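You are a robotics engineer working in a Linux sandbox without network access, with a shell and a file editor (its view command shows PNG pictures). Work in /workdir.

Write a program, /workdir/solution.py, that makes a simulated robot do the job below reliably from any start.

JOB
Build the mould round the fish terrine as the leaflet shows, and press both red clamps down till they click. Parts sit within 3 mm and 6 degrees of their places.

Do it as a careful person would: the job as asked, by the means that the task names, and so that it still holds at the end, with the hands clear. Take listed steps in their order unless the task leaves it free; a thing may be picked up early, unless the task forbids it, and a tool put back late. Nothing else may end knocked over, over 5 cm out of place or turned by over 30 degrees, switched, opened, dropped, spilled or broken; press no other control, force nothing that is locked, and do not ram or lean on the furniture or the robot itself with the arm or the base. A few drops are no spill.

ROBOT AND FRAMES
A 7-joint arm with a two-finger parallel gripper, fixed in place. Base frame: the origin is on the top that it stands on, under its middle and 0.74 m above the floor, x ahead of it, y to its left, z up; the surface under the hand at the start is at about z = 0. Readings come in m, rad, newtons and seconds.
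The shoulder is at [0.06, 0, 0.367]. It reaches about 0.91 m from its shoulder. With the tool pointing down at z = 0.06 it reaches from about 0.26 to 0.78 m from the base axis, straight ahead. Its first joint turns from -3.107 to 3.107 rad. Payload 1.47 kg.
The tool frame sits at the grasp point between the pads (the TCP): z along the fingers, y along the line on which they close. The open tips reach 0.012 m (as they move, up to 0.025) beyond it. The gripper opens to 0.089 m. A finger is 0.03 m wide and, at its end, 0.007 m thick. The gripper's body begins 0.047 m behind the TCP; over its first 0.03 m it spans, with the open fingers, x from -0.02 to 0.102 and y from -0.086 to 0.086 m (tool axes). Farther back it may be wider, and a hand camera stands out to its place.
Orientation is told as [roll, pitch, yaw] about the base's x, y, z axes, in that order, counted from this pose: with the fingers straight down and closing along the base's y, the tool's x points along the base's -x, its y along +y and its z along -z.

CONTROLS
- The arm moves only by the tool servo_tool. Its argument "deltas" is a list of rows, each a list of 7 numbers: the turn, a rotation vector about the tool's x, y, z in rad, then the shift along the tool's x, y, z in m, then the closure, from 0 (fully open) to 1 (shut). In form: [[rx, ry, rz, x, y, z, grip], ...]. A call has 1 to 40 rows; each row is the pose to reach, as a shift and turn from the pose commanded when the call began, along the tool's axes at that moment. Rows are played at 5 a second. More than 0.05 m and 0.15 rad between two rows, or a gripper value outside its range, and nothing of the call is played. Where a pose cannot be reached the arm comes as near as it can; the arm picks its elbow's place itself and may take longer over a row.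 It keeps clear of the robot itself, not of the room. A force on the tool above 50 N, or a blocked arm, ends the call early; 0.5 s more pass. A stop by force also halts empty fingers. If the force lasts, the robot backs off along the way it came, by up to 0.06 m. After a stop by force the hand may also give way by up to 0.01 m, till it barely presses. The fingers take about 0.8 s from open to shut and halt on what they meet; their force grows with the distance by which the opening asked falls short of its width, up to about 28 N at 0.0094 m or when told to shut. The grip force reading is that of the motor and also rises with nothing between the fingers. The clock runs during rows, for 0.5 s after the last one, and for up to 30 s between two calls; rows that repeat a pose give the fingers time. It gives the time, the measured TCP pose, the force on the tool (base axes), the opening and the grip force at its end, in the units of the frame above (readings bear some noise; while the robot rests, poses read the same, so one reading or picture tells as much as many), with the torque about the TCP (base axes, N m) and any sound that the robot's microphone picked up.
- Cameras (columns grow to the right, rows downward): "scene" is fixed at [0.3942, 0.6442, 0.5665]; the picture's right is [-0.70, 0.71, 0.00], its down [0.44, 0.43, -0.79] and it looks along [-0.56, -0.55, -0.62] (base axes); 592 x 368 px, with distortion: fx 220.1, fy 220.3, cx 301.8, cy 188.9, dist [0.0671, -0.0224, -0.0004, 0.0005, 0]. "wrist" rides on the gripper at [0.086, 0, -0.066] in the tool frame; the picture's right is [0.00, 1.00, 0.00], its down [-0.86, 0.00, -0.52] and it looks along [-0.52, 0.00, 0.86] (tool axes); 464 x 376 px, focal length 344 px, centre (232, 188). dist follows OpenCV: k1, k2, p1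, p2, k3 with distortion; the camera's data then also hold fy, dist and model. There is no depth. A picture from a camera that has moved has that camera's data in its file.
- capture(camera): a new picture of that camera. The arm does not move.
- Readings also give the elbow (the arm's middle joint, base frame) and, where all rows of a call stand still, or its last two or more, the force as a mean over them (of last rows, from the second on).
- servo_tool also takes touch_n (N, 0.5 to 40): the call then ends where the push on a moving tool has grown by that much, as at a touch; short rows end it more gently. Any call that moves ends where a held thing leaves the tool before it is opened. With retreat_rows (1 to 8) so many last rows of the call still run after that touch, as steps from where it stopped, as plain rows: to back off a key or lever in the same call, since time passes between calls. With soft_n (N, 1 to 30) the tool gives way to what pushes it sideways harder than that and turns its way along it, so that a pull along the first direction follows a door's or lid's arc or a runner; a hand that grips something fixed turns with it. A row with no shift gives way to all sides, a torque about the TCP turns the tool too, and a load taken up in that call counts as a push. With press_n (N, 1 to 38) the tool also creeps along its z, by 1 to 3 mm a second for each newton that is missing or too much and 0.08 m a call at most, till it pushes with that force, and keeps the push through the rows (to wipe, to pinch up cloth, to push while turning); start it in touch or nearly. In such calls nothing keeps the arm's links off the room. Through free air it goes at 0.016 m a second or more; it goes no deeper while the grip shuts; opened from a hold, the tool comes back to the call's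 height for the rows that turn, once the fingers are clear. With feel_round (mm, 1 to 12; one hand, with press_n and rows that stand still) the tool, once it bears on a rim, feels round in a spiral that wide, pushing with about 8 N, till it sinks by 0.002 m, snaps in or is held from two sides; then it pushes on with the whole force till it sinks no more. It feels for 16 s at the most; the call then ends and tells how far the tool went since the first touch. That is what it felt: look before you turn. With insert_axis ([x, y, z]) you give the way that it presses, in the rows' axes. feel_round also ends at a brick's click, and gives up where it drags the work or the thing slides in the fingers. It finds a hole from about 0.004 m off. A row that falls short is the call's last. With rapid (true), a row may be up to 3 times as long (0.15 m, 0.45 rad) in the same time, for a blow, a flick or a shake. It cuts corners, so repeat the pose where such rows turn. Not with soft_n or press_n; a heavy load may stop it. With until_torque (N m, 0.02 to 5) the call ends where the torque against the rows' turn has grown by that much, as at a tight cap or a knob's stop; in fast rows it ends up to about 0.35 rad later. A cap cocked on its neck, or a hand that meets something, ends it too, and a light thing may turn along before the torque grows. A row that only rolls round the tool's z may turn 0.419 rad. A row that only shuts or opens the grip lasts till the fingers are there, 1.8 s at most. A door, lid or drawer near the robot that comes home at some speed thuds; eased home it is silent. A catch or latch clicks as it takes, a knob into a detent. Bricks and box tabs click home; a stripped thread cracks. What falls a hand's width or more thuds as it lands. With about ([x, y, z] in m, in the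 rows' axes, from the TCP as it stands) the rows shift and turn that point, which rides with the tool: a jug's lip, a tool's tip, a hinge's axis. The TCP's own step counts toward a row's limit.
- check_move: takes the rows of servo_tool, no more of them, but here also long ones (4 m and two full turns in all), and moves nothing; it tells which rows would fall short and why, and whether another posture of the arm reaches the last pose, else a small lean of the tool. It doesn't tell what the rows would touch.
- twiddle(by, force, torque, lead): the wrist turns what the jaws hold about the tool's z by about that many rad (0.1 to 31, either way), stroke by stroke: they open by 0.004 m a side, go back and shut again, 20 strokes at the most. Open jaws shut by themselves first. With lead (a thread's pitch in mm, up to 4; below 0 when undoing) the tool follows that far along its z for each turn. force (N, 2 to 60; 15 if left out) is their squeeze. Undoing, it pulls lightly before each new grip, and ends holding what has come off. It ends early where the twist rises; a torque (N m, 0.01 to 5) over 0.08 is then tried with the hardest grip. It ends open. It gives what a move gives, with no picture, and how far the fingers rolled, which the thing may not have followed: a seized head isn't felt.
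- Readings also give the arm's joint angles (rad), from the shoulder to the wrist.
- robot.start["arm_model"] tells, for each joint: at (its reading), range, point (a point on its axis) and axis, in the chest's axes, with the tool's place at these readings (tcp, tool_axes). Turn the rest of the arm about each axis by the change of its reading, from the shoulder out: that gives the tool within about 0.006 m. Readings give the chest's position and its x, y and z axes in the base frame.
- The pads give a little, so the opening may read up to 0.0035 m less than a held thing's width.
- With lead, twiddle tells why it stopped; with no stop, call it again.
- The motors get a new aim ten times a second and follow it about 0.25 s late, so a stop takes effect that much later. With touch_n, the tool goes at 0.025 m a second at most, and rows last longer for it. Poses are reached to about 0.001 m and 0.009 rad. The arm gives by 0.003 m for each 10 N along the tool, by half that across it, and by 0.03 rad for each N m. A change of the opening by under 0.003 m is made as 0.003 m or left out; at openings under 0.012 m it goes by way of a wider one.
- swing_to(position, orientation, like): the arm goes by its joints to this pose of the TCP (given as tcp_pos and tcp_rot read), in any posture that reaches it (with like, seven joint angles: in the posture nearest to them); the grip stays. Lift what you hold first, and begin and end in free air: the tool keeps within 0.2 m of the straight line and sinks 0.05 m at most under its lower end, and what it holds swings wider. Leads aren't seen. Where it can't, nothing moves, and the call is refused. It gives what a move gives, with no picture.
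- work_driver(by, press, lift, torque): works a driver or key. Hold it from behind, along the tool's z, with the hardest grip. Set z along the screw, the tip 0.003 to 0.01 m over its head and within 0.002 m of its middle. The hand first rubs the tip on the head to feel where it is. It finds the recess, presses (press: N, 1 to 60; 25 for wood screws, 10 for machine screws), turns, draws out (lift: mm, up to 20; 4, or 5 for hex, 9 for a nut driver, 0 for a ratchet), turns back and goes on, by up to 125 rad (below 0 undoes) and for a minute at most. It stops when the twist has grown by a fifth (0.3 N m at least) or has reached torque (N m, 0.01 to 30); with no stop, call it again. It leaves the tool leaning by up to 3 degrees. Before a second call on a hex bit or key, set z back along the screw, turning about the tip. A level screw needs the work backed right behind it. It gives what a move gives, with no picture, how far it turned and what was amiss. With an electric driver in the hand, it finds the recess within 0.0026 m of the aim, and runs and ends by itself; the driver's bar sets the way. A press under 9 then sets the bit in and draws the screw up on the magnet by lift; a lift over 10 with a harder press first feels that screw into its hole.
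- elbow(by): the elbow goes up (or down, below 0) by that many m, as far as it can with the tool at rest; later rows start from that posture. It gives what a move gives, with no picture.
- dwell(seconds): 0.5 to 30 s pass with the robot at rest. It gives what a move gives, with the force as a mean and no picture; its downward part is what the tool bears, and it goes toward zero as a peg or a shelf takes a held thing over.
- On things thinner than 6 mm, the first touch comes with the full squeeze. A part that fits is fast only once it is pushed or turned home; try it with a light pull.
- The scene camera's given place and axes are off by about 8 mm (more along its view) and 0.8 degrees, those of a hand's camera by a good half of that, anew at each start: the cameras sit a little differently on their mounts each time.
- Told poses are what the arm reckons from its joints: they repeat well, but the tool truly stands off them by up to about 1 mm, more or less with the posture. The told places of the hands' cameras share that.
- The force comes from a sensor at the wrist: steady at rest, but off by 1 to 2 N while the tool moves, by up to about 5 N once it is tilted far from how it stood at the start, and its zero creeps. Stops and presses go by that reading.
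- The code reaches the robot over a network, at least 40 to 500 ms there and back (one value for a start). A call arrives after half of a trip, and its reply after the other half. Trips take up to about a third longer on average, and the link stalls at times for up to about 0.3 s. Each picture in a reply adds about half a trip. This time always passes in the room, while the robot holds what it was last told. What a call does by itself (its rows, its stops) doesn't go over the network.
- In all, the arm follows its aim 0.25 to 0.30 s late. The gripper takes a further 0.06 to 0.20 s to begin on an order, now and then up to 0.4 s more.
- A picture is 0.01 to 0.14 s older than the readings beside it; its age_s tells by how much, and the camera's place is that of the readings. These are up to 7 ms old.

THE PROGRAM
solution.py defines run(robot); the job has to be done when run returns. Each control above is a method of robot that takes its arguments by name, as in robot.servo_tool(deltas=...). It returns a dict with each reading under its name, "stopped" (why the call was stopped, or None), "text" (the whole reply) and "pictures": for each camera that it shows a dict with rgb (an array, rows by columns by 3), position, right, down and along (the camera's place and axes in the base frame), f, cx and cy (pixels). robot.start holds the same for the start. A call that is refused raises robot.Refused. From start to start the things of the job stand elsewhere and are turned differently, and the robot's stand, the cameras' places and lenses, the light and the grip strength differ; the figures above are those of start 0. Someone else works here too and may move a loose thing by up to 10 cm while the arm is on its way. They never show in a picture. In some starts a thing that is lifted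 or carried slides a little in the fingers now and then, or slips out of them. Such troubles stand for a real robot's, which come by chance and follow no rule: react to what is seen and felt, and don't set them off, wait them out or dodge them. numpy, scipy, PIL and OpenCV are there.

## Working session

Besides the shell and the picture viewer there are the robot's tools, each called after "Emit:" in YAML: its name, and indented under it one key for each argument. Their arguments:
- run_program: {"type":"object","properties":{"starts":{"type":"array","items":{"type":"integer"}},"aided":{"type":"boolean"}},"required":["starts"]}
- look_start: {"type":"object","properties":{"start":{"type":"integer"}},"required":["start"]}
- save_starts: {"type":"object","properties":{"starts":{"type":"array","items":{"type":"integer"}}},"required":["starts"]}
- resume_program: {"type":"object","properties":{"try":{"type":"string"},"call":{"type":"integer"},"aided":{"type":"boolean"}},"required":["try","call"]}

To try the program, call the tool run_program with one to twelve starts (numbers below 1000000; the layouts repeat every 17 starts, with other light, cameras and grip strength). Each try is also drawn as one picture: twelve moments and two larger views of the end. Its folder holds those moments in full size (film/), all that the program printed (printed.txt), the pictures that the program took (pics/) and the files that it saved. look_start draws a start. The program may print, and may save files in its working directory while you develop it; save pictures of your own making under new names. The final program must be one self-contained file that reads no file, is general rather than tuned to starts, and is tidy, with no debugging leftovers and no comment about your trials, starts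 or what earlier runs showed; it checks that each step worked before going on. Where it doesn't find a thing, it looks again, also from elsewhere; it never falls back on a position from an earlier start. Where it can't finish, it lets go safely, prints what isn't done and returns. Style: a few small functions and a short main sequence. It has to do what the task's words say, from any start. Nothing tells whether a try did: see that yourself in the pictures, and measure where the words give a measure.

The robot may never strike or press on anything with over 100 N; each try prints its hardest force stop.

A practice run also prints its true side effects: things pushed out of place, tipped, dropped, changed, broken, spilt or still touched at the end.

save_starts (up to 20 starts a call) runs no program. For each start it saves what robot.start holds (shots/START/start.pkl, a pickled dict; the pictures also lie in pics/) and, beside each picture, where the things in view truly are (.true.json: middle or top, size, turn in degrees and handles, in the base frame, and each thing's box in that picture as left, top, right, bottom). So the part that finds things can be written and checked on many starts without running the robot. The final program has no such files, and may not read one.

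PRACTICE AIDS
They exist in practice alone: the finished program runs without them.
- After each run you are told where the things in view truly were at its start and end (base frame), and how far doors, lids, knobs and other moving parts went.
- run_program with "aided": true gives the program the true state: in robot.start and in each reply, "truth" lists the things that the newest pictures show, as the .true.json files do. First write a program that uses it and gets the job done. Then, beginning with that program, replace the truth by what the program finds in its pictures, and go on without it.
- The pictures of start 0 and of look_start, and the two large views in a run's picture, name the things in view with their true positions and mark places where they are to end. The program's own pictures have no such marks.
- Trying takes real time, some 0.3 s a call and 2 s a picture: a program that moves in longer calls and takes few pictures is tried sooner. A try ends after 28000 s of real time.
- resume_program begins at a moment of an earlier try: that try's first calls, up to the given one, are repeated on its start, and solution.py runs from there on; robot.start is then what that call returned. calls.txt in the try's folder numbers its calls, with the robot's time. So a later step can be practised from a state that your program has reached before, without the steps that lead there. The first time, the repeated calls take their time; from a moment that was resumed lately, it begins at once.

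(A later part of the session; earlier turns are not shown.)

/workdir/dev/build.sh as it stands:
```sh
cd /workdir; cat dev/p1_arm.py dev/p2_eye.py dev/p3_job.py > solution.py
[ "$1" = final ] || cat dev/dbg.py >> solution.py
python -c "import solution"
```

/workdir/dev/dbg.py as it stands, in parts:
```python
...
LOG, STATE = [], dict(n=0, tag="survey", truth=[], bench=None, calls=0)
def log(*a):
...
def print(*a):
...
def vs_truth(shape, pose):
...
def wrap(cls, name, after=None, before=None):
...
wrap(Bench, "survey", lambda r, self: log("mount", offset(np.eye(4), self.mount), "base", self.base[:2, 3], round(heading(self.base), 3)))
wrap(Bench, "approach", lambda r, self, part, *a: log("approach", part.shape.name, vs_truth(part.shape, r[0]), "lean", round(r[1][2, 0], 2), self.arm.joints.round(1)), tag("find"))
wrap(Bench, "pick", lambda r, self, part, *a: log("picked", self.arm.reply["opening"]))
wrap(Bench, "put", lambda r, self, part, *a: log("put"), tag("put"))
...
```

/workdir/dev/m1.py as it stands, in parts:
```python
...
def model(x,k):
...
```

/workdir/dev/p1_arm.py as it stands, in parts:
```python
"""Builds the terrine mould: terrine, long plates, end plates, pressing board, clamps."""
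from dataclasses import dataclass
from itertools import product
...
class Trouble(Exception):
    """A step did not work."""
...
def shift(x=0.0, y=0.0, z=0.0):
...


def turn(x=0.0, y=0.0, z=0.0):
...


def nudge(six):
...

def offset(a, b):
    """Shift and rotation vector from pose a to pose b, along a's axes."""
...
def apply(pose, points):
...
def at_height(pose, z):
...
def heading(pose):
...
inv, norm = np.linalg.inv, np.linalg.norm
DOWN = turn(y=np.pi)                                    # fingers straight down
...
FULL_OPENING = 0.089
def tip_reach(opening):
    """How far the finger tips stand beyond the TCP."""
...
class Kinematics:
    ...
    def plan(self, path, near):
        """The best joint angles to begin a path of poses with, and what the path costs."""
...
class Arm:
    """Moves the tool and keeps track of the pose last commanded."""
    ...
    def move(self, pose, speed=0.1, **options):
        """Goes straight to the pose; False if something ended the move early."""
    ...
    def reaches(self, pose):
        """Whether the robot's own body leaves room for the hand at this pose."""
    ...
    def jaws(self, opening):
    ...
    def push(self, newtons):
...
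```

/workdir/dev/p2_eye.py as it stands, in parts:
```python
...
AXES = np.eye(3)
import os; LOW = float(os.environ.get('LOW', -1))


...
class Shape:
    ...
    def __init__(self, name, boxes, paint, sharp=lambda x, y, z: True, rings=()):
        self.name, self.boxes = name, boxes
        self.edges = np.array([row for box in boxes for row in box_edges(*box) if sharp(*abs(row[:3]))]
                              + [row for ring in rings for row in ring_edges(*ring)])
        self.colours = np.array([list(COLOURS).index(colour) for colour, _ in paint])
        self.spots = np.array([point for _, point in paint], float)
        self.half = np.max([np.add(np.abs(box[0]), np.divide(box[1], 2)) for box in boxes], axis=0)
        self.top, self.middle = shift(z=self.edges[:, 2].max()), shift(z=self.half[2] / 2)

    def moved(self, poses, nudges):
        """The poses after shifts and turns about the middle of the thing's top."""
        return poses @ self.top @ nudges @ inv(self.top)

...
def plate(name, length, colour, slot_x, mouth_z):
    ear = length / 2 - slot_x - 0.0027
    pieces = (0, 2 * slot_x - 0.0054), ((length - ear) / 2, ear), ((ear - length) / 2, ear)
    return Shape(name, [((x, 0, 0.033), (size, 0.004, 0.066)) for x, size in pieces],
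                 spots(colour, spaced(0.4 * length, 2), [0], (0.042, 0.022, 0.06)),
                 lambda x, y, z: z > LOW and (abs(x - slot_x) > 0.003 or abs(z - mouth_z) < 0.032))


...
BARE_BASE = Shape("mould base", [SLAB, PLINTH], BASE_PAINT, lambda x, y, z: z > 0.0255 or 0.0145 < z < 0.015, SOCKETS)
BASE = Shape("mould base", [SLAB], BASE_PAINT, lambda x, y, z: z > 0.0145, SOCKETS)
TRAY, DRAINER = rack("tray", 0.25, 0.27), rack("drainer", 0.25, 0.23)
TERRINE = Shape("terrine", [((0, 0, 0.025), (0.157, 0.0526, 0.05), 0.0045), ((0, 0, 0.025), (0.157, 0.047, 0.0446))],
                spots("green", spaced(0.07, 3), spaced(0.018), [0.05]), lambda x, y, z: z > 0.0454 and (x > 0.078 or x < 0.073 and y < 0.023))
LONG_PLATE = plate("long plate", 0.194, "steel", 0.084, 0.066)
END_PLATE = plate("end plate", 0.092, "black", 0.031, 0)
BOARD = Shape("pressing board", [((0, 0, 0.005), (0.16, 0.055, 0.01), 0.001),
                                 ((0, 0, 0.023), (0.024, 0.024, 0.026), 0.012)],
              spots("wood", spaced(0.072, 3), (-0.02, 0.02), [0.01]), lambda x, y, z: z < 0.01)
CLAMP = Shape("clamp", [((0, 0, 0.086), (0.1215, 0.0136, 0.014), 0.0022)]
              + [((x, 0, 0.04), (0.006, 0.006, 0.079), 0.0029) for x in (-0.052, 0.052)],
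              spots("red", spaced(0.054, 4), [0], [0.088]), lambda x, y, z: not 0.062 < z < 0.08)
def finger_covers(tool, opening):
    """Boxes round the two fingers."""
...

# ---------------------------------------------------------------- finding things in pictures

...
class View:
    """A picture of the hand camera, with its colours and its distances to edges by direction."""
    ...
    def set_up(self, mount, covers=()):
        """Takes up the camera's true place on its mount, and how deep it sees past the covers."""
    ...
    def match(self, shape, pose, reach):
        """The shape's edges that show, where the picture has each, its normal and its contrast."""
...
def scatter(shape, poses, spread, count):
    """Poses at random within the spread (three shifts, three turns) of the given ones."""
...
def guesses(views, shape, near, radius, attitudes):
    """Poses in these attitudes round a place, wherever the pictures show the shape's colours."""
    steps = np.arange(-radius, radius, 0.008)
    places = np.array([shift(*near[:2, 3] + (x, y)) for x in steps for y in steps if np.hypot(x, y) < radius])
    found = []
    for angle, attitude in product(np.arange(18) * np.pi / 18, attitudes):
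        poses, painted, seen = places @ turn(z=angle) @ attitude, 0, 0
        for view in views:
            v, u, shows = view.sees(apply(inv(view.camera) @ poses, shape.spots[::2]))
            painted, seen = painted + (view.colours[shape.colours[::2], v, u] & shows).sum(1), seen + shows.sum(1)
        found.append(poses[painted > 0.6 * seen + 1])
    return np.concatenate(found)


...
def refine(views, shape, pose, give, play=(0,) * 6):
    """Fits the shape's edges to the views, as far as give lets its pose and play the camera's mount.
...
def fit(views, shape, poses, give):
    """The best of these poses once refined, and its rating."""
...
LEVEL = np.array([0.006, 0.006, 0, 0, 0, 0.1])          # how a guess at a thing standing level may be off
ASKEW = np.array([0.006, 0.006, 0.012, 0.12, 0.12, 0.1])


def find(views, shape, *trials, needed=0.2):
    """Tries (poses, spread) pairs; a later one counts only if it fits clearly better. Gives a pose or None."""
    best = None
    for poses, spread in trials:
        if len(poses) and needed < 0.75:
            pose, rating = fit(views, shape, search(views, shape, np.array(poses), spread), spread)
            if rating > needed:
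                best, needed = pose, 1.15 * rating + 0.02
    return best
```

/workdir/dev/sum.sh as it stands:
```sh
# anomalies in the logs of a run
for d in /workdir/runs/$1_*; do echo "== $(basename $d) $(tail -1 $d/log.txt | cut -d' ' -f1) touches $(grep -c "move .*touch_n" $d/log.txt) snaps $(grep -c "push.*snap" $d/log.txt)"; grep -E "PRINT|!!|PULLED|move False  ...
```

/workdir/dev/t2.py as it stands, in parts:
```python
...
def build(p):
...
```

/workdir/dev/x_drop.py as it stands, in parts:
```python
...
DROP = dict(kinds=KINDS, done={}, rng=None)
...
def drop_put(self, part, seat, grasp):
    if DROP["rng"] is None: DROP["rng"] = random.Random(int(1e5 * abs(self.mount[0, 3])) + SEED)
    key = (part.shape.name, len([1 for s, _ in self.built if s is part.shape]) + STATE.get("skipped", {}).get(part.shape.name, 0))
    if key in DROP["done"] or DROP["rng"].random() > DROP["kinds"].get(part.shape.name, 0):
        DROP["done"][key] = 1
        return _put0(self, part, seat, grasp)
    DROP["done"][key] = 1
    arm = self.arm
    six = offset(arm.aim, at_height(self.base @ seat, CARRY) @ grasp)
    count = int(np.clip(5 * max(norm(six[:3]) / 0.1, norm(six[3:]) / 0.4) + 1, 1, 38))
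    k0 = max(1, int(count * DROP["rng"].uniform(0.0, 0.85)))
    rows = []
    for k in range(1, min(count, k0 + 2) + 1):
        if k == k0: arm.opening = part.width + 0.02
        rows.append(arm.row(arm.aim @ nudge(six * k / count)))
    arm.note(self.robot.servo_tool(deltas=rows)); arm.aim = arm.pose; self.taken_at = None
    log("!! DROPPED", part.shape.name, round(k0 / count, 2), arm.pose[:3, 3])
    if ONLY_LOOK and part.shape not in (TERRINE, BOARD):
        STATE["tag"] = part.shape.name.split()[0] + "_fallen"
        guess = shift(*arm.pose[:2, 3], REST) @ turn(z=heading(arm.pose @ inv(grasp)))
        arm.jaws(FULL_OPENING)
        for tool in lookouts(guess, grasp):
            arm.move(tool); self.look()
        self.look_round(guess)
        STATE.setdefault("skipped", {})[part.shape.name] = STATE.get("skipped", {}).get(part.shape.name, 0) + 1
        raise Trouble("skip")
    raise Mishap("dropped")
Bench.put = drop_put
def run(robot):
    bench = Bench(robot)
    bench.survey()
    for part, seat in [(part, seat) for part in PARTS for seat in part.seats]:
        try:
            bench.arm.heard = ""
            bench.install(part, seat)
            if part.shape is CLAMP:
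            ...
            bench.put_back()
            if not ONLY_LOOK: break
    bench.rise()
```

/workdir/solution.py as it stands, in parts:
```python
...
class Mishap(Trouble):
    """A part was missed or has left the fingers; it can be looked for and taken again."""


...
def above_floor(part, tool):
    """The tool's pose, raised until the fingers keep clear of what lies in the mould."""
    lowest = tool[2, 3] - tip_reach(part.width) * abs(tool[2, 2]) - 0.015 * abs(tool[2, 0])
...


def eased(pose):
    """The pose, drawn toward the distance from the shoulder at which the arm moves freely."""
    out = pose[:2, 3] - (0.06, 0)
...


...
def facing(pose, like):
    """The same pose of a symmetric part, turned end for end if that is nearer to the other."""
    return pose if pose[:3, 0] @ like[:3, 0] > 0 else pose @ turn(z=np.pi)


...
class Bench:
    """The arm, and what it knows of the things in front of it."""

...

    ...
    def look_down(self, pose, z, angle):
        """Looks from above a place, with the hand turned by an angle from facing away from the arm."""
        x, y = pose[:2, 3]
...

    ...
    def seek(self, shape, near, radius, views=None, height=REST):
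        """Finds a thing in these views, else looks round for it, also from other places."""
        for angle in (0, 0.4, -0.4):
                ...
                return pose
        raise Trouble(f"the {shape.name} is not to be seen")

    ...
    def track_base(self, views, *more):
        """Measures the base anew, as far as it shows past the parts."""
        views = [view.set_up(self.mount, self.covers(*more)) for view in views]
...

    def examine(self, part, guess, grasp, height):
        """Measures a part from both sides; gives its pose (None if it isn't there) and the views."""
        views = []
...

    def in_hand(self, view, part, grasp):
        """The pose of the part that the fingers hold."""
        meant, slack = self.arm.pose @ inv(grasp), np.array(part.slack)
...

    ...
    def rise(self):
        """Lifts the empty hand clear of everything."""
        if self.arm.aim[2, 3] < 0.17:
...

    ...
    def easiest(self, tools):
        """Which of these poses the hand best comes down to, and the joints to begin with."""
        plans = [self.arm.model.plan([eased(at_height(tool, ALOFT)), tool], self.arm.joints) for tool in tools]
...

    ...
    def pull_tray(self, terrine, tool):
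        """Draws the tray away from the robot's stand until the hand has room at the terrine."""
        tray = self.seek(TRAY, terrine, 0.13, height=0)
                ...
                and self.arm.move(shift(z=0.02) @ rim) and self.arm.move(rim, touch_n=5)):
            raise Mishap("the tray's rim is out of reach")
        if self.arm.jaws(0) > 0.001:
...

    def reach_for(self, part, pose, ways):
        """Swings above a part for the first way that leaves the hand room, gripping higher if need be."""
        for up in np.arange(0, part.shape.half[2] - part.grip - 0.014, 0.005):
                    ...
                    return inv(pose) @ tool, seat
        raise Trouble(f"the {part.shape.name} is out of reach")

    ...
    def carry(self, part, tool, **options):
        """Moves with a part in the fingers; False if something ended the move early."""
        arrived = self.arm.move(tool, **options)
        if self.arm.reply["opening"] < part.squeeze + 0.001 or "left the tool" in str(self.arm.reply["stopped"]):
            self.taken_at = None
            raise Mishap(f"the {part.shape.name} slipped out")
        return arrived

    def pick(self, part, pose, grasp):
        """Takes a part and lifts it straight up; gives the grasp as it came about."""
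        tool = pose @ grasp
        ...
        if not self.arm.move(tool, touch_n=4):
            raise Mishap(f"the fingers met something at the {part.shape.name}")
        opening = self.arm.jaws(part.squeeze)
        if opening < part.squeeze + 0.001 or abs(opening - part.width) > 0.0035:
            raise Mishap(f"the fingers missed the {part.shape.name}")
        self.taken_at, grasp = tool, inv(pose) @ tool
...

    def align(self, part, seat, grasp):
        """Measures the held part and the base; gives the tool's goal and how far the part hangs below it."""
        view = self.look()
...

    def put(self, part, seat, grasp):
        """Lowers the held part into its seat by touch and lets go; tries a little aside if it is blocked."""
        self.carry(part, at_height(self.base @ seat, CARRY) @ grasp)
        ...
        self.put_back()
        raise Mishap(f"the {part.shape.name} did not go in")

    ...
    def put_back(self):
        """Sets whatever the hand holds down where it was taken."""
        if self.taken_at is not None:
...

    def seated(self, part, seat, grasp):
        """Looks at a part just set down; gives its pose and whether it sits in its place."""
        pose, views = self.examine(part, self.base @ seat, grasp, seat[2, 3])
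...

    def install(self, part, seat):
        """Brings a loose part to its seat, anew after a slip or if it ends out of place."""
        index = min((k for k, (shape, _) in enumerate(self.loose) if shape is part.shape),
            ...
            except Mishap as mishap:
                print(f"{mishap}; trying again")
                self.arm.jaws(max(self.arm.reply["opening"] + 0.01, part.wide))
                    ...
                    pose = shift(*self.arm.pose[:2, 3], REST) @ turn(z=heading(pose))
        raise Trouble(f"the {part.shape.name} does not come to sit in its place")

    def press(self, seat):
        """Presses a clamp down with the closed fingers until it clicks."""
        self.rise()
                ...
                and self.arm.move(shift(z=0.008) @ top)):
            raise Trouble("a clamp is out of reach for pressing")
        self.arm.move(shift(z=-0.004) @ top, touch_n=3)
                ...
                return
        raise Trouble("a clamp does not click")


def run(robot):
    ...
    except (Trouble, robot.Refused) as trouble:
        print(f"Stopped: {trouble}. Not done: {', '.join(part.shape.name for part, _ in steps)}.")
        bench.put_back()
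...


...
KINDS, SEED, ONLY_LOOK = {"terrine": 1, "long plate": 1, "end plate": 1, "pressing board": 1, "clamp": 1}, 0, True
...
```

```bash
cd /workdir; python - <<'E'
p='dev/p2_eye.py'; s=open(p).read()
s=s.replace("import os; LOW = float(os.environ.get('LOW', -1))\n","").replace("lambda x, y, z: z > LOW and (abs(x - slot_x) > 0.003 or abs(z - mouth_z) < 0.032))","lambda x, y, z: abs(x - slot_x) > 0.003 or abs(z - mouth_z) < 0.032)")
s=s.replace("self.top, self.middle = shift(z=self.edges[:, 2].max()), shift(z=self.half[2] / 2)","self.head, self.middle = shift(z=self.edges[:, 2].max() - 0.007), shift(z=self.half[2] / 2)")
s=s.replace('''about the middle of the thing's top."""
        return poses @ self.top @ nudges @ inv(self.top)''','''about a point just under the thing's top."""
        return poses @ self.head @ nudges @ inv(self.head)''')
s=s.replace("painted > 0.6 * seen + 1","painted > 0.5 * seen + 1")
s=s.replace('''ASKEW = np.array([0.006, 0.006, 0.012, 0.12, 0.12, 0.1])
''','''ASKEW = np.array([0.006, 0.006, 0.012, 0.12, 0.12, 0.1])
FALLEN = np.array([0.008, 0.012, 0.008, 0.3, 0.12, 0.15])


def tumbled(shape):
    """Attitudes in which a thing may lie after a fall: flat, leaning, or standing on something."""
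    upright = shape.half[2] / 2
    lying = (1.57, 0.008), (1.57, 0.022), (1.57, 0.088), (1.15, 0.025), (1.15, 0.04), (0.6, upright + 0.005)
    return ([shift(z=z) @ turn(x=sign * roll) @ inv(shape.middle) for roll, z in lying for sign in (1, -1)]
            + [shift(z=z) for z in (0.002, 0.014, 0.026, 0.08)])
''')
s=s.replace("def find(views, shape, *trials, needed=0.2):","def find(views, shape, *trials, needed=0.25):").replace("needed < 0.75","needed < 0.85")
open(p,'w').write(s)
p='dev/p1_arm.py'; s=open(p).read()
s=s.replace("from dataclasses import dataclass","from dataclasses import dataclass, replace")
open(p,'w').write(s)
E
cat > dev/p3_job.py <<'E'


# ---------------------------------------------------------------- the parts and how to hold them

REST = 0.004                                            # floor of the tray and of the drainer
CARRY = 0.135                                           # underside of a part on its way
ALOFT = 0.3                                             # the empty hand on its way
CLAMP_TOP = 0.111                                       # a clamp standing in its sockets, before the click
MOST_ROLL = 0.8                                         # of the hand, taking a part that leans
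CROSSWISE, REVERSED = turn(z=np.pi / 2), turn(z=np.pi)


@dataclass
class Grip:
    tips: np.ndarray            # between the finger tips, in the part's frame: z toward the hand, y across
    width: float                # what lies between the pads
    wide: float                 # opening with which the fingers come in round it
    squeeze: float = 0.0        # opening asked for to hold it
    floor: float = 0.0          # in the mould, the finger tips stay above this
    flat: bool = False          # whether it is for a part that lies flat

    def grasp(self, flip=0.0, lean=0.0):
        """The tool's pose in the part's frame, leaning about the middle of the pads' touch."""
        return (self.tips @ shift(z=0.01) @ turn(z=flip) @ turn(y=lean)
                @ DOWN @ shift(z=0.01 - tip_reach(self.width)))

    def above_floor(self, tool):
        """The tool's pose, raised until the fingers keep clear of what lies in the mould."""
        lowest = tool[2, 3] - abs(tool[2, :3]) @ (0.015, self.width / 2 + 0.01, tip_reach(self.width))
        return shift(z=max(0, self.floor - lowest)) @ tool


@dataclass
class Part:
    shape: Shape
    seats: list                 # its places, in the base's frame
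    grip: Grip
    clear: float                # height over its seat down to which nothing is in its way
    play: float                 # how far from its seat it may end
    touch: float = 3.0          # force at which lowering it stops
    lead_in: float = 0.004      # from this far above its goal it finds its seat by itself
    slack: tuple = ()           # how it can slide in the fingers (three shifts, three turns)
    span: float = 0.0           # lying flat, it is taken across so much of its height


PARTS = [
    Part(TERRINE, [shift(z=0.026)], Grip(shift(z=0.016), width=0.053, wide=0.066, squeeze=0.0503),
         clear=0.025, play=0.002, lead_in=0.006, slack=(0.015, 0.001, 0.035, 0, 0.5, 0)),
    Part(LONG_PLATE, [shift(0, y, 0.016) for y in (0.0313, -0.0313)],
         Grip(shift(z=0.046), width=0.004, wide=0.03, floor=0.0775), clear=0.078, play=0.002, span=0.066),
    Part(END_PLATE, [shift(x, 0, 0.016) @ CROSSWISE for x in (0.084, -0.084)],
         Grip(shift(z=0.042), width=0.004, wide=0.03, floor=0.0775),
         clear=0.085, play=0.003, touch=5, lead_in=0.008, span=0.066),
    Part(BOARD, [shift(z=0.076)], Grip(shift(z=0.016) @ CROSSWISE, width=0.024, wide=0.045),
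         clear=0.025, play=0.0025, slack=(0.001, 0.0005, 0.008, 0.1, 0, 0.15)),
    Part(CLAMP, [shift(x, 0, 0.018) @ CROSSWISE for x in (0.05, -0.05)],
         Grip(shift(z=0.072), width=0.014, wide=0.04, floor=0.088),
         clear=0.03, play=0.003, touch=8, lead_in=0.009, slack=(0, 0.001, 0.008, 0.6, 0, 0), span=0.025),
]


class Mishap(Trouble):
    """A part was missed or has left the fingers; it can be looked for and taken again."""


def eased(pose):
    """The pose, drawn toward the distance from the shoulder at which the arm moves freely."""
    out = pose[:2, 3] - (0.06, 0)
    return shift(*out / norm(out) * np.clip(np.clip(norm(out), 0.3, 0.6) - norm(out), -0.12, 0.12)) @ pose


def level(pose):
    return shift(*pose[:3, 3]) @ turn(z=heading(pose))


def roll_of(pose):
    return np.arctan2(pose[2, 1], pose[2, 2])


def facing(pose, like):
    """The same pose of a symmetric part, turned end for end if that is nearer to the other."""
    return pose if pose[:3, 0] @ like[:3, 0] > 0 else pose @ REVERSED


def squared(shape, grip, pose):
    """The pose to which the closing fingers bring a part that rocks on its feet or leans far over."""
    roll = roll_of(pose)
    if abs(roll) < 0.15:
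        return pose @ turn(x=-roll)
    return pose if grip.flat else shape.moved(pose, turn(x=np.clip(roll, -MOST_ROLL, MOST_ROLL) - roll))


def lookouts(tool):
    """Poses on the way to a grasp: one aloft, and two from which the camera sees the part's two sides."""
    tool = tool @ turn(x=-np.arctan(tool[2, 1] / tool[2, 2]))
    place = shift(*tool[:3, 3])
    return [eased(at_height(tool, ALOFT))] + [
        place @ turn(z=angle) @ inv(place) @ tool @ shift(x=0.035, z=-0.115) for angle in (-0.5, 0.5)]


# ---------------------------------------------------------------- the job

class Bench:
    """The arm, and what it knows of the things in front of it."""

    def __init__(self, robot):
        self.robot, self.arm = robot, Arm(robot)
        self.mount, self.base = np.eye(4), None
        self.ledge = None                               # the drainer's outer holders, y outward
        self.loose, self.built = [], []                 # (shape, pose) and (shape, seat)
        self.snags = []                                 # points at which the fingers met something
        self.pulled = False                             # whether the tray has been drawn back
        self.taken_at = None                            # the tool's pose where it took what it holds

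    # looking

    def things(self):
        return self.loose + [(shape, self.base @ seat) for shape, seat in self.built]

    def in_mould(self, pose):
        return all(abs((inv(self.base) @ pose)[:2, 3]) < BASE.half[:2])

    def covers(self, *more):
        return [box for shape, pose in [*self.things(), *more] for box in shape.covers(pose)]

    def look(self):
        picture = self.robot.capture(camera="wrist")["pictures"]["wrist"]
        return View(picture, finger_covers(self.arm.pose, self.arm.reply["opening"])).set_up(self.mount, self.covers())

    def look_down(self, pose, z, angle):
        """Looks from above a place, with the hand turned by an angle from facing away from the arm."""
        x, y = pose[:2, 3]
        self.arm.swing(shift(x, y, z) @ turn(z=np.arctan2(y, x - 0.06) + np.pi + angle) @ DOWN)
        return self.look()

    def look_round(self, pose):
        self.rise()
        return [self.look_down(eased(pose), 0.37, angle) for angle in np.linspace(-2.6, 2.6, 6)]

    def seek(self, shape, near, radius, views=None, height=REST, fallen=False):
        """Finds a thing in these views, else looks round for it, also from other places."""
        for angle in (0, 0.4, -0.4):
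            views = views or self.look_round(turn(z=angle) @ near)
            views = [view.set_up(self.mount, self.covers()) for view in views]
            trials = [(guesses(views, shape, near, radius, [shift(z=height)]), LEVEL)]
            if fallen:
                trials.append((guesses(views, shape, near, radius, tumbled(shape)), FALLEN))
            pose, views = find(views, shape, *trials), None
            if pose is not None:
                return pose
        raise Trouble(f"the {shape.name} is not to be seen")

    def calibrate(self):
        """Finds the base and, by it, the camera's true place on its mount; gives views round the base."""
        views = self.look_round(self.arm.pose)
        self.base = self.seek(BARE_BASE, self.arm.pose, 0.55, views, height=0)
        around = self.look_round(self.base)
        self.base = self.seek(BARE_BASE, self.base, 0.12, around, height=0)
        views += around + [self.look_down(eased(turn(z=angle / 10) @ self.base), 0.23, angle)
                           for angle in (1.6, 0.8, 0, -0.8, -1.6)]
        for _ in range(4):
            views = [view.set_up(self.mount) for view in views]
            self.base, change = refine(views, BARE_BASE, self.base, 2 * LEVEL, [0.006] * 3 + [0.01] * 3)
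            self.mount = self.mount @ change
        return around

    def survey(self):
        """Finds the base and the loose parts."""
        views = self.calibrate()
        for shape in (TERRINE, BOARD, CLAMP, CLAMP):
            self.loose.append((shape, self.seek(shape, self.base, 0.5, views)))
        drainer = self.seek(DRAINER, self.base, 0.5, views, height=0)
        views = self.look_round(drainer)
        for shape in (END_PLATE, END_PLATE, LONG_PLATE, LONG_PLATE):
            self.loose.append((shape, self.seek(shape, drainer, 0.11, views)))
        outer = max((pose for _, pose in self.loose[-2:]), key=lambda pose: norm((pose - drainer)[:2, 3]))
        self.ledge = outer if (inv(outer) @ drainer)[1, 3] < 0 else outer @ REVERSED

    def track_base(self, views, *more):
        """Measures the base anew, as far as it shows past the parts."""
        views = [view.set_up(self.mount, self.covers(*more)) for view in views]
        if sum(len(view.match(BASE, self.base, 2)[0]) for view in views) > 30:
            pose, rating = fit(views, BASE, [self.base], LEVEL / 3)
            if rating < 0.12:
                pose = find(views, BASE, (guesses(views, BASE, self.base, 0.12, [shift()]), LEVEL))
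            self.base = self.base if pose is None else facing(pose, self.base)

    def examine(self, shape, guess, tool, height):
        """Measures a part from both sides; gives its pose (None if it isn't there) and the views."""
        views = []
        for lookout in lookouts(tool)[1:]:
            self.arm.move(lookout)
            if not views:
                self.arm.jaws(FULL_OPENING)
            views.append(self.look())
        nearby = scatter(shape, guess[None], ASKEW * (5, 5, 1, 1, 1, 3), 5000)
        return find(views, shape, ([at_height(level(guess), height)], LEVEL / 2), ([guess], ASKEW / 2),
                    (nearby, ASKEW), needed=0.33), views

    def in_hand(self, view, part, grasp):
        """The pose of the part that the fingers hold."""
        meant, slack = self.arm.pose @ inv(grasp), np.array(part.slack)
        if not part.slack:
            return meant
        slid = scatter(part.shape, meant[None], slack, 6000)
        pose = find([view.set_up(self.mount)], part.shape, ([meant], np.minimum(slack, ASKEW / 10)),
                    (slid[(slid @ part.shape.head)[:, 2, 3] < (meant @ part.shape.head)[2, 3] + 0.003], slack / 6))
        return meant if pose is None else pose

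    # planning

    def crowding(self, tool, opening):
        """How many points of other things lie in the hand's way."""
        points = np.vstack([apply(pose, shape.edges[:, :3])
                            for shape, pose in [*self.things(), (BARE_BASE, self.base)]] + self.snags)
        body = tool @ shift(0.04, 0, -0.135), np.array([0.16, 0.18, 0.2])
        return sum((abs(apply(inv(pose), points)) < size / 2).all(1).sum()
                   for pose, size in [body, *finger_covers(tool, opening)])

    def propped(self, shape):
        """Where a part lies with its top raised on the drainer's holders, for a finger to get under it."""
        return self.ledge @ shift(0, -0.002, 0.017 + shape.half[1]) @ turn(x=1.33) @ inv(shape.head)

    def grip_for(self, part, pose):
        """The grip that suits the way a part stands, leans or lies, where the fingers have most room."""
        roll, top = abs(roll_of(pose)), part.shape.half[2]
        if roll < 0.3 or not part.span:
            return part.grip
        slant = replace(part.grip, tips=shift(z=top - 0.016), wide=part.grip.width + 0.014)
        if norm((pose - self.propped(part.shape))[:3, 3]) < 0.02:
            return slant
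        flat = Grip(shift(0, -0.006, top - part.span / 2) @ turn(x=-np.pi / 2), part.span, part.span + 0.01, flat=True)
        grips = [replace(grip, tips=shift(x=along * part.shape.half[0]) @ grip.tips)
                 for along in (0, 0.3, -0.3, 0.6, -0.6) for grip in [slant] * int(roll < 1.1) + [flat] * int(roll > 0.7)]
        return min(grips, key=lambda grip: self.crowding(squared(part.shape, grip, pose) @ grip.grasp(), grip.wide))

    def ways(self, grip, pose, goals):
        """Ways to hold a part and move it to a goal, the easiest for the arm first: (joints, grasp, goal)."""
        ways, lifted = [], at_height(pose, CARRY)
        for flip, lean, goal in product((0, np.pi), (0, -0.15, 0.15, -0.3, 0.3), goals):
            grasp = grip.grasp(flip, lean)
            if len(goals) == 1 or norm(offset(level(pose), goal)[3:]) < 2.4:
                path = [p @ grasp for p in (lifted, pose, lifted, eased(lifted), at_height(goal, CARRY), goal)]
                joints, cost = self.arm.model.plan(lookouts(pose @ grasp) + path, self.arm.joints)
                cost += (4 if grip.floor or grip.squeeze else 8) * abs(lean) + min(3, self.crowding(pose @ grasp, grip.wide))
                ways.append((cost, joints, grasp, goal))
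        return [way[1:] for way in sorted(ways, key=lambda way: way[0])]

    def easiest(self, tools):
        """Which of these poses the hand best comes down to, and the joints to begin with."""
        plans = [self.arm.model.plan([eased(at_height(tool, ALOFT)), tool], self.arm.joints) for tool in tools]
        best = np.argmin([cost for _, cost in plans])
        return tools[best], plans[best][0]

    # moving

    def rise(self):
        """Lifts the empty hand clear of everything."""
        if self.arm.aim[2, 3] < 0.17:
            self.arm.move(at_height(self.arm.aim, 0.17))
        if self.arm.aim[2, 3] < ALOFT - 0.01:
            self.arm.move(eased(at_height(self.arm.aim, ALOFT)))

    def pull_tray(self, terrine, tool):
        """Draws the tray away from the robot's stand until the hand has room at the terrine."""
        tray = self.seek(TRAY, terrine, 0.13, height=0)
        tray = tray if (inv(tray) @ terrine)[1, 3] < 0 else tray @ REVERSED
        need = next((d for d in np.arange(0.005, 0.04, 0.005) if self.arm.reaches(shift(*d * tray[:3, 1]) @ tool)), 0.04)
        pull = shift(*(need + 0.004) * tray[:3, 1])
        side = np.sign((inv(tray) @ self.base)[0, 3])
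        rim, joints = self.easiest([tray @ shift(0.123 * side, 0.03, 0.007 + tip_reach(0)) @ turn(z=angle) @ DOWN
                                    for angle in (np.pi / 2, -np.pi / 2)])
        self.arm.jaws(0.024)
        if not (self.arm.swing(eased(at_height(rim, ALOFT)), joints) and self.arm.move(shift(z=0.12) @ rim)
                and self.arm.move(shift(z=0.02) @ rim) and self.arm.move(rim, touch_n=5)):
            raise Mishap("the tray's rim is out of reach")
        if self.arm.jaws(0) > 0.001:
            self.arm.move(pull @ rim, speed=0.02)
            self.loose = [(shape, pose if shape in (LONG_PLATE, END_PLATE) else pull @ pose) for shape, pose in self.loose]
        self.arm.jaws(0.02)
        return pull @ terrine

    def reach_for(self, part, pose, ways):
        """Swings above a part for the first way that leaves the hand room, gripping higher if need be."""
        for up in np.arange(0, part.shape.half[2] - part.grip.tips[2, 3] - 0.014, 0.005):
            for joints, grasp, goal in ways[:6]:
                tool = shift(z=up) @ pose @ grasp
                if self.arm.reaches(tool) and self.arm.swing(lookouts(tool)[0], joints):
                    return inv(pose) @ tool, goal
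        raise Trouble(f"the {part.shape.name} is out of reach")

    def approach(self, part, guess, seat):
        """Brings the open hand up to a part; gives the part's pose, the grip, the grasp and where it is to go."""
        shape = part.shape
        for _ in range(6):
            self.rise()
            self.arm.jaws(part.grip.wide)
            guess = guess if roll_of(guess) > -0.3 else guess @ REVERSED
            grip = self.grip_for(part, guess)
            held = squared(shape, grip, guess)
            goals = [self.propped(shape)] if grip.flat else [self.base @ seat, self.base @ seat @ REVERSED]
            ways = self.ways(grip, held, goals)
            if shape is TERRINE and not self.pulled and not self.arm.reaches(held @ ways[0][1]):
                self.pulled, guess = True, self.pull_tray(guess, held @ ways[0][1])
                continue
            grasp, goal = self.reach_for(part, held, ways)
            pose, views = self.examine(shape, guess, held @ grasp, seat[2, 3] if self.in_mould(guess) else REST)
            if pose is None:
                guess = self.seek(shape, guess, 0.2, fallen=True)
                continue
            step, guess = offset(guess, pose), pose
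            if norm(step[:3]) < 0.02 and norm(step[3:]) < 0.3:
                self.arm.jaws(grip.wide)
                for back in (0.1, 0.05):
                    self.arm.move(squared(shape, grip, pose) @ grasp @ shift(z=-back))
                views.append(self.look())
                if fit(views[-1:], shape, [pose], LEVEL / 6)[1] > 0.12:
                    return refine(views, shape, pose, LEVEL / 3)[0], grip, grasp, goal
        raise Trouble(f"the {shape.name} does not stay where it was seen")

    def carry(self, part, tool, **options):
        """Moves with a part in the fingers; False if something ended the move early."""
        arrived = self.arm.move(tool, **options)
        if self.arm.reply["opening"] < part.grip.squeeze + 0.001 or "left the tool" in str(self.arm.reply["stopped"]):
            self.taken_at = None
            raise Mishap(f"the {part.shape.name} slipped out")
        return arrived

    def pick(self, part, pose, grip, grasp):
        """Takes a part and lifts it straight up; gives the grasp as it came about."""
        pose = squared(part.shape, grip, pose)
        tool = grip.above_floor(pose @ grasp) if self.in_mould(pose) else pose @ grasp
        if not self.arm.move(tool, touch_n=4):
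            if norm((self.arm.pose - tool)[:3, 3]) > 0.005:
                self.snags += [box[:3, 3] for box, _ in finger_covers(self.arm.pose, grip.wide)[:2]]
                self.arm.move(tool @ shift(z=-0.06))
                raise Mishap(f"the fingers met something at the {part.shape.name}")
            tool = self.arm.pose @ shift(z=-0.0025)
            self.arm.move(tool)
        opening = self.arm.jaws(grip.squeeze)
        if opening < grip.squeeze + 0.001 or not -0.0035 < opening - grip.width < 0.01:
            raise Mishap(f"the fingers missed the {part.shape.name}")
        self.taken_at, grasp = tool, inv(pose) @ tool
        self.carry(part, at_height(pose, CARRY) @ grasp, speed=0.06)
        self.carry(part, eased(at_height(pose, CARRY)) @ grasp)
        return grasp

    def prop(self, part, goal, grasp):
        """Lays a part that lay flat on the drainer's holders."""
        self.carry(part, at_height(goal, CARRY) @ grasp)
        self.carry(part, shift(z=0.02) @ goal @ grasp)
        self.carry(part, shift(z=-0.003) @ goal @ grasp, touch_n=3)
        self.release()
        self.loose.append((part.shape, goal))

    def align(self, part, seat, grasp):
        """Measures the held part and the base; gives the tool's goal and how far the part hangs below it."""
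        view, middle = self.look(), part.shape.middle
        meant, held = self.arm.pose @ inv(grasp), self.in_hand(view, part, grasp)
        self.track_base([view], (part.shape, held))
        slide = offset(meant @ middle, held @ middle)
        swing = slide[4] - np.clip(slide[4], -0.1, 0.1)
        slide[4] -= swing
        return self.base @ seat @ middle @ inv(nudge(slide)) @ inv(middle) @ grasp, abs(swing) * part.shape.half[0]

    def put(self, part, seat, grasp):
        """Lowers the held part into its seat by touch and lets go; tries a little aside if it is blocked."""
        self.carry(part, at_height(self.base @ seat, CARRY) @ grasp)
        goal, droop = self.align(part, seat, grasp)
        self.carry(part, at_height(goal, self.arm.aim[2, 3]))
        for x, y in ((0, 0), (0, 0), (0, 1), (0, -1), (1, 0), (-1, 0)):
            self.carry(part, shift(z=part.clear + droop) @ goal)
            goal, droop = self.align(part, seat, grasp)
            goal = shift(*(self.base @ seat)[:3, :3] @ (0.002 * x, 0.0015 * y, 0)) @ goal
            self.carry(part, shift(z=part.clear + droop) @ goal)
            self.carry(part, part.grip.above_floor(shift(z=-0.004) @ goal), touch_n=part.touch)
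            if self.arm.pose[2, 3] < part.grip.above_floor(goal)[2, 3] + droop + part.lead_in:
                return self.release()
        self.put_back()
        raise Mishap(f"the {part.shape.name} did not go in")

    def release(self):
        self.taken_at = None
        self.arm.jaws(self.arm.reply["opening"] + 0.012)
        self.arm.move(self.arm.aim @ shift(z=-0.06))

    def put_back(self):
        """Sets whatever the hand holds down where it was taken."""
        if self.taken_at is not None:
            above = shift(z=CARRY) @ self.taken_at
            self.arm.move(at_height(self.arm.aim, above[2, 3]))
            self.arm.move(above)
            self.arm.move(self.taken_at, touch_n=3)
            self.release()

    def seated(self, part, seat, grasp):
        """Looks at a part just set down; gives its pose and whether it sits in its place."""
        shape = part.shape
        pose, views = self.examine(shape, self.base @ seat, self.base @ seat @ grasp, seat[2, 3])
        if pose is None:
            return self.base @ seat, False
        self.track_base(views, (shape, pose))
        miss = abs(offset(self.base @ seat @ shape.middle, pose @ shape.middle))
        aside = max(miss[0], miss[1] + miss[5] * shape.half[0] / 2)
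        return pose, aside < part.play and miss[2] < 0.003 and max(miss[3:]) < 0.08

    def choose(self, shape):
        """Takes a part off the list of the loose ones: one that stands first, the outer one first."""
        return self.loose.pop(max((pose[2, 2] > 0.9, -norm((pose - self.ledge)[:2, 3]), k)
                                  for k, (other, pose) in enumerate(self.loose) if other is shape)[2])[1]

    def install(self, part, seat):
        """Brings a loose part to its seat, anew after a slip or if it ends out of place."""
        pose, self.snags = self.choose(part.shape), []
        for _ in range(8):
            try:
                pose, grip, grasp, goal = self.approach(part, pose, seat)
                grasp = self.pick(part, pose, grip, grasp)
                if grip.flat:
                    self.prop(part, goal, grasp)
                    pose = self.choose(part.shape)
                    continue
                seat = facing(seat, inv(self.base) @ goal)
                self.put(part, seat, grasp)
                pose, sits = self.seated(part, seat, grasp)
                if sits:
                    self.built.append((part.shape, seat))
                    return
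            except Mishap as mishap:
                print(f"{mishap}; trying again")
                self.arm.jaws(min(FULL_OPENING, max(self.arm.reply["opening"] + 0.01, part.grip.wide)))
                if norm((self.arm.pose - pose)[:2, 3]) > 0.08:
                    pose = self.seek(part.shape, self.arm.pose, 0.2, fallen=True)
        raise Trouble(f"the {part.shape.name} does not come to sit in its place")

    def press(self, seat):
        """Presses a clamp down with the closed fingers until it clicks."""
        self.rise()
        self.arm.jaws(0)
        bar = at_height(self.base @ seat, CLAMP_TOP + tip_reach(0))
        top, joints = self.easiest([bar @ turn(z=k * np.pi / 2) @ DOWN for k in range(4)])
        if not (self.arm.swing(eased(at_height(top, ALOFT)), joints) and self.arm.move(shift(z=0.05) @ top)
                and self.arm.move(shift(z=0.008) @ top)):
            raise Trouble("a clamp is out of reach for pressing")
        self.arm.move(shift(z=-0.004) @ top, touch_n=3)
        for newtons in (18, 26, 34):
            self.arm.push(newtons)
            if "snap" in self.arm.heard:
                self.arm.move(shift(z=0.05) @ top)
                return
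        raise Trouble("a clamp does not click")


def run(robot):
    bench = Bench(robot)
    steps = [(part, seat) for part in PARTS for seat in part.seats]
    try:
        bench.survey()
        while steps:
            part, seat = steps[0]
            bench.arm.heard = ""
            bench.install(part, seat)
            if part.shape is CLAMP:
                bench.press(seat)
            steps.pop(0)
    except (Trouble, robot.Refused) as trouble:
        print(f"Stopped: {trouble}. Not done: {', '.join(part.shape.name for part, _ in steps)}.")
        bench.put_back()
    bench.rise()
E
python - <<'E'
p='/workdir/dev/dbg.py'; s=open(p).read()
s=s.replace('''vs_truth(part.shape, r[0]), "lean", round(r[1][2, 0], 2), self.arm.joints.round(1))''','''vs_truth(part.shape, r[0]), "flat" * r[1].flat, r[1].tips[:3, 3], "tool z", (r[0] @ r[2])[:3, 2].round(2), self.arm.joints.round(1))''')
s=s.replace('''log("picked", self.arm.reply["opening"]))''','''log("picked", self.arm.reply["opening"], self.arm.reply["contact_force"]))
wrap(Bench, "prop", lambda r, self, part, *a: log("PROPPED", part.shape.name))
wrap(Bench, "seek", lambda r, self, shape, *a, **k: log("seek", shape.name, vs_truth(shape, r)))
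wrap(Arm, "jaws", lambda r, self, o: o == 0 and log("  shut", r, self.reply["contact_force"]))''')
open(p,'w').write(s)
p='/workdir/dev/x_drop.py'; s=open(p).read()
a=s.index("    if ONLY_LOOK and"); b=s.index('    raise Mishap("dropped")')
s=s[:a]+s[b:]
s=s.replace("part.width + 0.02","part.grip.width + 0.02").replace("if not ONLY_LOOK: break","break").replace("uniform(0.0, 0.85)","uniform(0.0, FAR)")
s=s.replace('''key = (part.shape.name, len([1 for s, _ in self.built if s is part.shape]) + STATE.get("skipped", {}).get(part.shape.name, 0))''','''key = part.shape.name''')
s=s.replace('''        DROP["done"][key] = 1
        return _put0''','''        return _put0''').replace("min(count, k0 + 2) + 1","min(count, k0 + 1) + 1")
open(p,'w').write(s)
E
cat > dev/drop.sh <<'E'
cd /workdir; sh dev/build.sh
echo "KINDS, SEED, FAR = $1, ${2:-0}, ${3:-0.5}" >> solution.py
echo "import builtins; builtins.print = lambda *a, **k: None" >> solution.py
cat dev/x_drop.py >> solution.py; python -c "import solution"
E
sed -i 's/PRINT|!!|PULLED/PRINT|!!|PROPPED|PULLED/' dev/sum.sh
sh dev/drop.sh '{"long plate": 1, "end plate": 1, "clamp": 1}'
```

```text
(no output)
```

Emit:
run_program:
  starts: [35,43,44]
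  aided: true

```text
start 35: the program ran to its end; ended at 1199 s after 496 calls; force stops 0; side effects: none; picture: runs/025_start35/film.png
truly, at the start (base frame, m): mould base middle [0.396, -0.205, 0.016], turned -94.0 degrees; long side plate middle [0.654, -0.333, 0.037], turned 174.0 degrees; end plate middle [0.72, -0.267, 0.037], turned 174.0 degrees; long side plate middle [0.646, -0.404, 0.037], turned 174.0 degrees; end plate middle [0.604, -0.255, 0.037], turned 174.0 degrees; fish terrine middle [0.15, -0.225, 0.029], turned 180.0 degrees; pressing board middle [0.15, -0.301, 0.022], turned 180.0 degrees; bridge clamp middle [0.15, -0.363, 0.051], turned -90.0 degrees; bridge clamp middle [0.15, -0.414, 0.051], turned -90.0 degrees; plate drainer middle [0.654, -0.333, 0.01], turned 174.0 degrees
truly, at the end (base frame, m): mould base middle [0.396, -0.205, 0.016], turned -94.0 degrees; long side plate middle [0.366, -0.202, 0.049], turned 86.0 degrees; end plate middle [0.403, -0.12, 0.049], turned 176.0 degrees; long side plate middle [0.428, -0.207, 0.049], turned -94.0 degrees; end plate middle [0.39, -0.288, 0.049], turned -4.0 degrees; fish terrine middle [0.397, -0.205, 0.051], turned -94.0 degrees; pressing board middle [0.397, -0.205, 0.094], turned -94.0 degrees; bridge clamp middle [0.15, -0.362, 0.051], turned -90.0 degrees; bridge clamp middle [0.349, -0.298, 0.072], turned -95.0 degrees; terrine tray middle [0.15, -0.313, 0.009], turned 180.0 degrees

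start 43: the program ran to its end; ended at 760 s after 349 calls; force stops 0; side effects: none; picture: runs/025_start43/film.png
truly, at the start (base frame, m): mould base middle [0.217, 0.41, 0.016], turned -172.0 degrees; long side plate middle [0.321, 0.667, 0.037], turned -92.0 degrees; end plate middle [0.251, 0.728, 0.037], turned -92.0 degrees; long side plate middle [0.393, 0.665, 0.037], turned -92.0 degrees; end plate middle [0.246, 0.612, 0.037], turned -92.0 degrees; fish terrine middle [0.22, 0.172, 0.029], turned -90.0 degrees; pressing board middle [0.296, 0.172, 0.022], turned -90.0 degrees; bridge clamp middle [0.358, 0.172, 0.051], turned 0.0 degrees; bridge clamp middle [0.41, 0.172, 0.051], turned 0.0 degrees; terrine tray middle [0.308, 0.172, 0.009], turned -90.0 degrees
truly, at the end (base frame, m): mould base middle [0.217, 0.41, 0.016], turned -172.0 degrees; long side plate middle [0.221, 0.379, 0.049], turned -172.0 degrees; end plate middle [0.251, 0.728, 0.037], turned -92.0 degrees; long side plate middle [0.213, 0.438, 0.049], turned -172.0 degrees; end plate middle [0.193, 0.52, 0.01], turned 18.0 degrees; fish terrine middle [0.216, 0.407, 0.051], turned 8.0 degrees; pressing board middle [0.296, 0.172, 0.022], turned -90.0 degrees; bridge clamp middle [0.358, 0.172, 0.051], turned 0.0 degrees; bridge clamp middle [0.41, 0.172, 0.051], turned 0.0 degrees; plate drainer middle [0.321, 0.667, 0.01], turned -92.0 degrees

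start 44: the program ran to its end; ended at 698 s after 336 calls; force stops 0; side effects: none; picture: runs/025_start44/film.png
truly, at the start (base frame, m): mould base middle [0.447, 0.158, 0.016], turned -43.0 degrees; long side plate middle [0.696, 0.254, 0.037], turned -130.0 degrees; end plate middle [0.678, 0.345, 0.037], turned -130.0 degrees; long side plate middle [0.751, 0.207, 0.037], turned -130.0 degrees; end plate middle [0.603, 0.256, 0.037], turned -130.0 degrees; fish terrine middle [0.259, -0.057, 0.029], turned -133.0 degrees; pressing board middle [0.314, -0.109, 0.022], turned -133.0 degrees; bridge clamp middle [0.359, -0.151, 0.051], turned -43.0 degrees; bridge clamp middle [0.397, -0.187, 0.051], turned -43.0 degrees; terrine mould leaflet middle [0.687, -0.109, 0.133], turned -135.0 degrees; terrine tray middle [0.323, -0.117, 0.009], turned -133.0 degrees
truly, at the end (base frame, m): mould base middle [0.447, 0.158, 0.016], turned -43.0 degrees; long side plate middle [0.469, 0.181, 0.049], turned -43.0 degrees; end plate middle [0.678, 0.345, 0.037], turned -130.0 degrees; long side plate middle [0.426, 0.136, 0.049], turned -44.0 degrees; end plate middle [0.553, 0.282, 0.011], turned -130.0 degrees; fish terrine middle [0.448, 0.158, 0.051], turned -43.0 degrees; pressing board middle [0.314, -0.109, 0.022], turned -133.0 degrees; bridge clamp middle [0.359, -0.151, 0.051], turned -43.0 degrees; bridge clamp middle [0.397, -0.187, 0.051], turned -43.0 degrees; plate drainer middle [0.695, 0.254, 0.01], turned -130.0 degrees
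```

```bash
cd /workdir; ls dev runs | head -80; wc -l dev/p1_arm.py dev/p2_eye.py dev/p3_job.py; sh dev/sum.sh 025 200
```

```text
dev:
build.sh
col.py
data.py
dbg.py
drop.sh
fallen.py
fit0.py
k1.py
k2.py
k3.py
lay.py
lay2.py
lib0.py
m1.py
m2.py
m3.py
mounts.pkl
p1_arm.py
p2_eye.py
p2_old.py
p3_job.py
p3_old.py
pics.py
show.py
sum.sh
t1.py
t10.py
t11.py
t12.py
t13.py
t14.py
t2.py
t3.py
t4.py
t5.py
t6.py
t7.py
t8.py
t9.py
x0.npy
x1.npy
x2.py
x4.py
x_drop.py
x_job1.py
x_job2.py
x_job3.py

runs:
002_start7
003_start0
004_start0
005_start3
005_start4
006_start1
007_start3
008_start4
009_start3
010_start3
011_start3
013_start8
014_start8
015_start11
015_start3
015_start6
016_start0
016_start1
016_start10
016_start12
016_start13
016_start14
016_start15
016_start2
016_start4
016_start5
016_start7
016_start9
017_start10
017_start15
  182 dev/p1_arm.py
  291 dev/p2_eye.py
  469 dev/p3_job.py
  942 total
== 025_start35 [143|1198s] touches 21 snaps 0
[33|218s] !! DROPPED long plate 0.1 [ 0.525  -0.3212  0.205 ]
[33|218s] PRINT dropped; trying again
[42|315s] PROPPED long plate
[60|509s] PROPPED long plate
[70|625s] !! DROPPED end plate 0.33 [ 0.5226 -0.19    0.2012]
[70|625s] PRINT dropped; trying again
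[94|856s] PROPPED end plate
[111|1040s] !! DROPPED clamp 0.42 [ 0.2685 -0.292   0.2319]
[111|1040s] PRINT dropped; trying again
[143|1198s] !! FAILED clamp the clamp is not to be seen
== 025_start43 [88|756s] touches 16 snaps 0
[33|214s] !! DROPPED long plate 0.23 [0.3048 0.5223 0.2057]
[33|214s] PRINT dropped; trying again
[49|361s]   move False {'speed': 0.06} [-0.0003 -0.0005 -0.062 ] 0.0 row 6: the held thing left the tool; th None
[49|361s] PRINT the long plate slipped out; trying again
[59|467s] !! DROPPED end plate 0.11 [0.2503 0.5403 0.2014]
[59|467s] PRINT dropped; trying again
[70|554s] PRINT the fingers met something at the end plate; trying again
[73|590s] PRINT the fingers met something at the end plate; trying again
[76|624s] PRINT the fingers met something at the end plate; trying again
[79|657s] PRINT the fingers met something at the end plate; trying again
[82|689s] PRINT the fingers met something at the end plate; trying again
[85|721s] PRINT the fingers met something at the end plate; trying again
[88|754s] PRINT the fingers met something at the end plate; trying again
[88|756s] !! FAILED end plate the end plate does not come to sit in its place
== 025_start44 [86|694s] touches 16 snaps 0
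[33|204s] !! DROPPED long plate 0.26 [0.569  0.1601 0.2054]
[33|204s] PRINT dropped; trying again
[57|408s] !! DROPPED end plate 0.09 [0.5643 0.2483 0.2016]
[57|408s] PRINT dropped; trying again
[68|491s] PRINT the fingers met something at the end plate; trying again
[71|524s] PRINT the fingers met something at the end plate; trying again
[74|557s] PRINT the fingers met something at the end plate; trying again
[77|591s] PRINT the fingers met something at the end plate; trying again
[80|625s] PRINT the fingers met something at the end plate; trying again
[83|659s] PRINT the fingers met something at the end plate; trying again
[86|692s] PRINT the fingers met something at the end plate; trying again
[86|694s] !! FAILED end plate the end plate does not come to sit in its place
```

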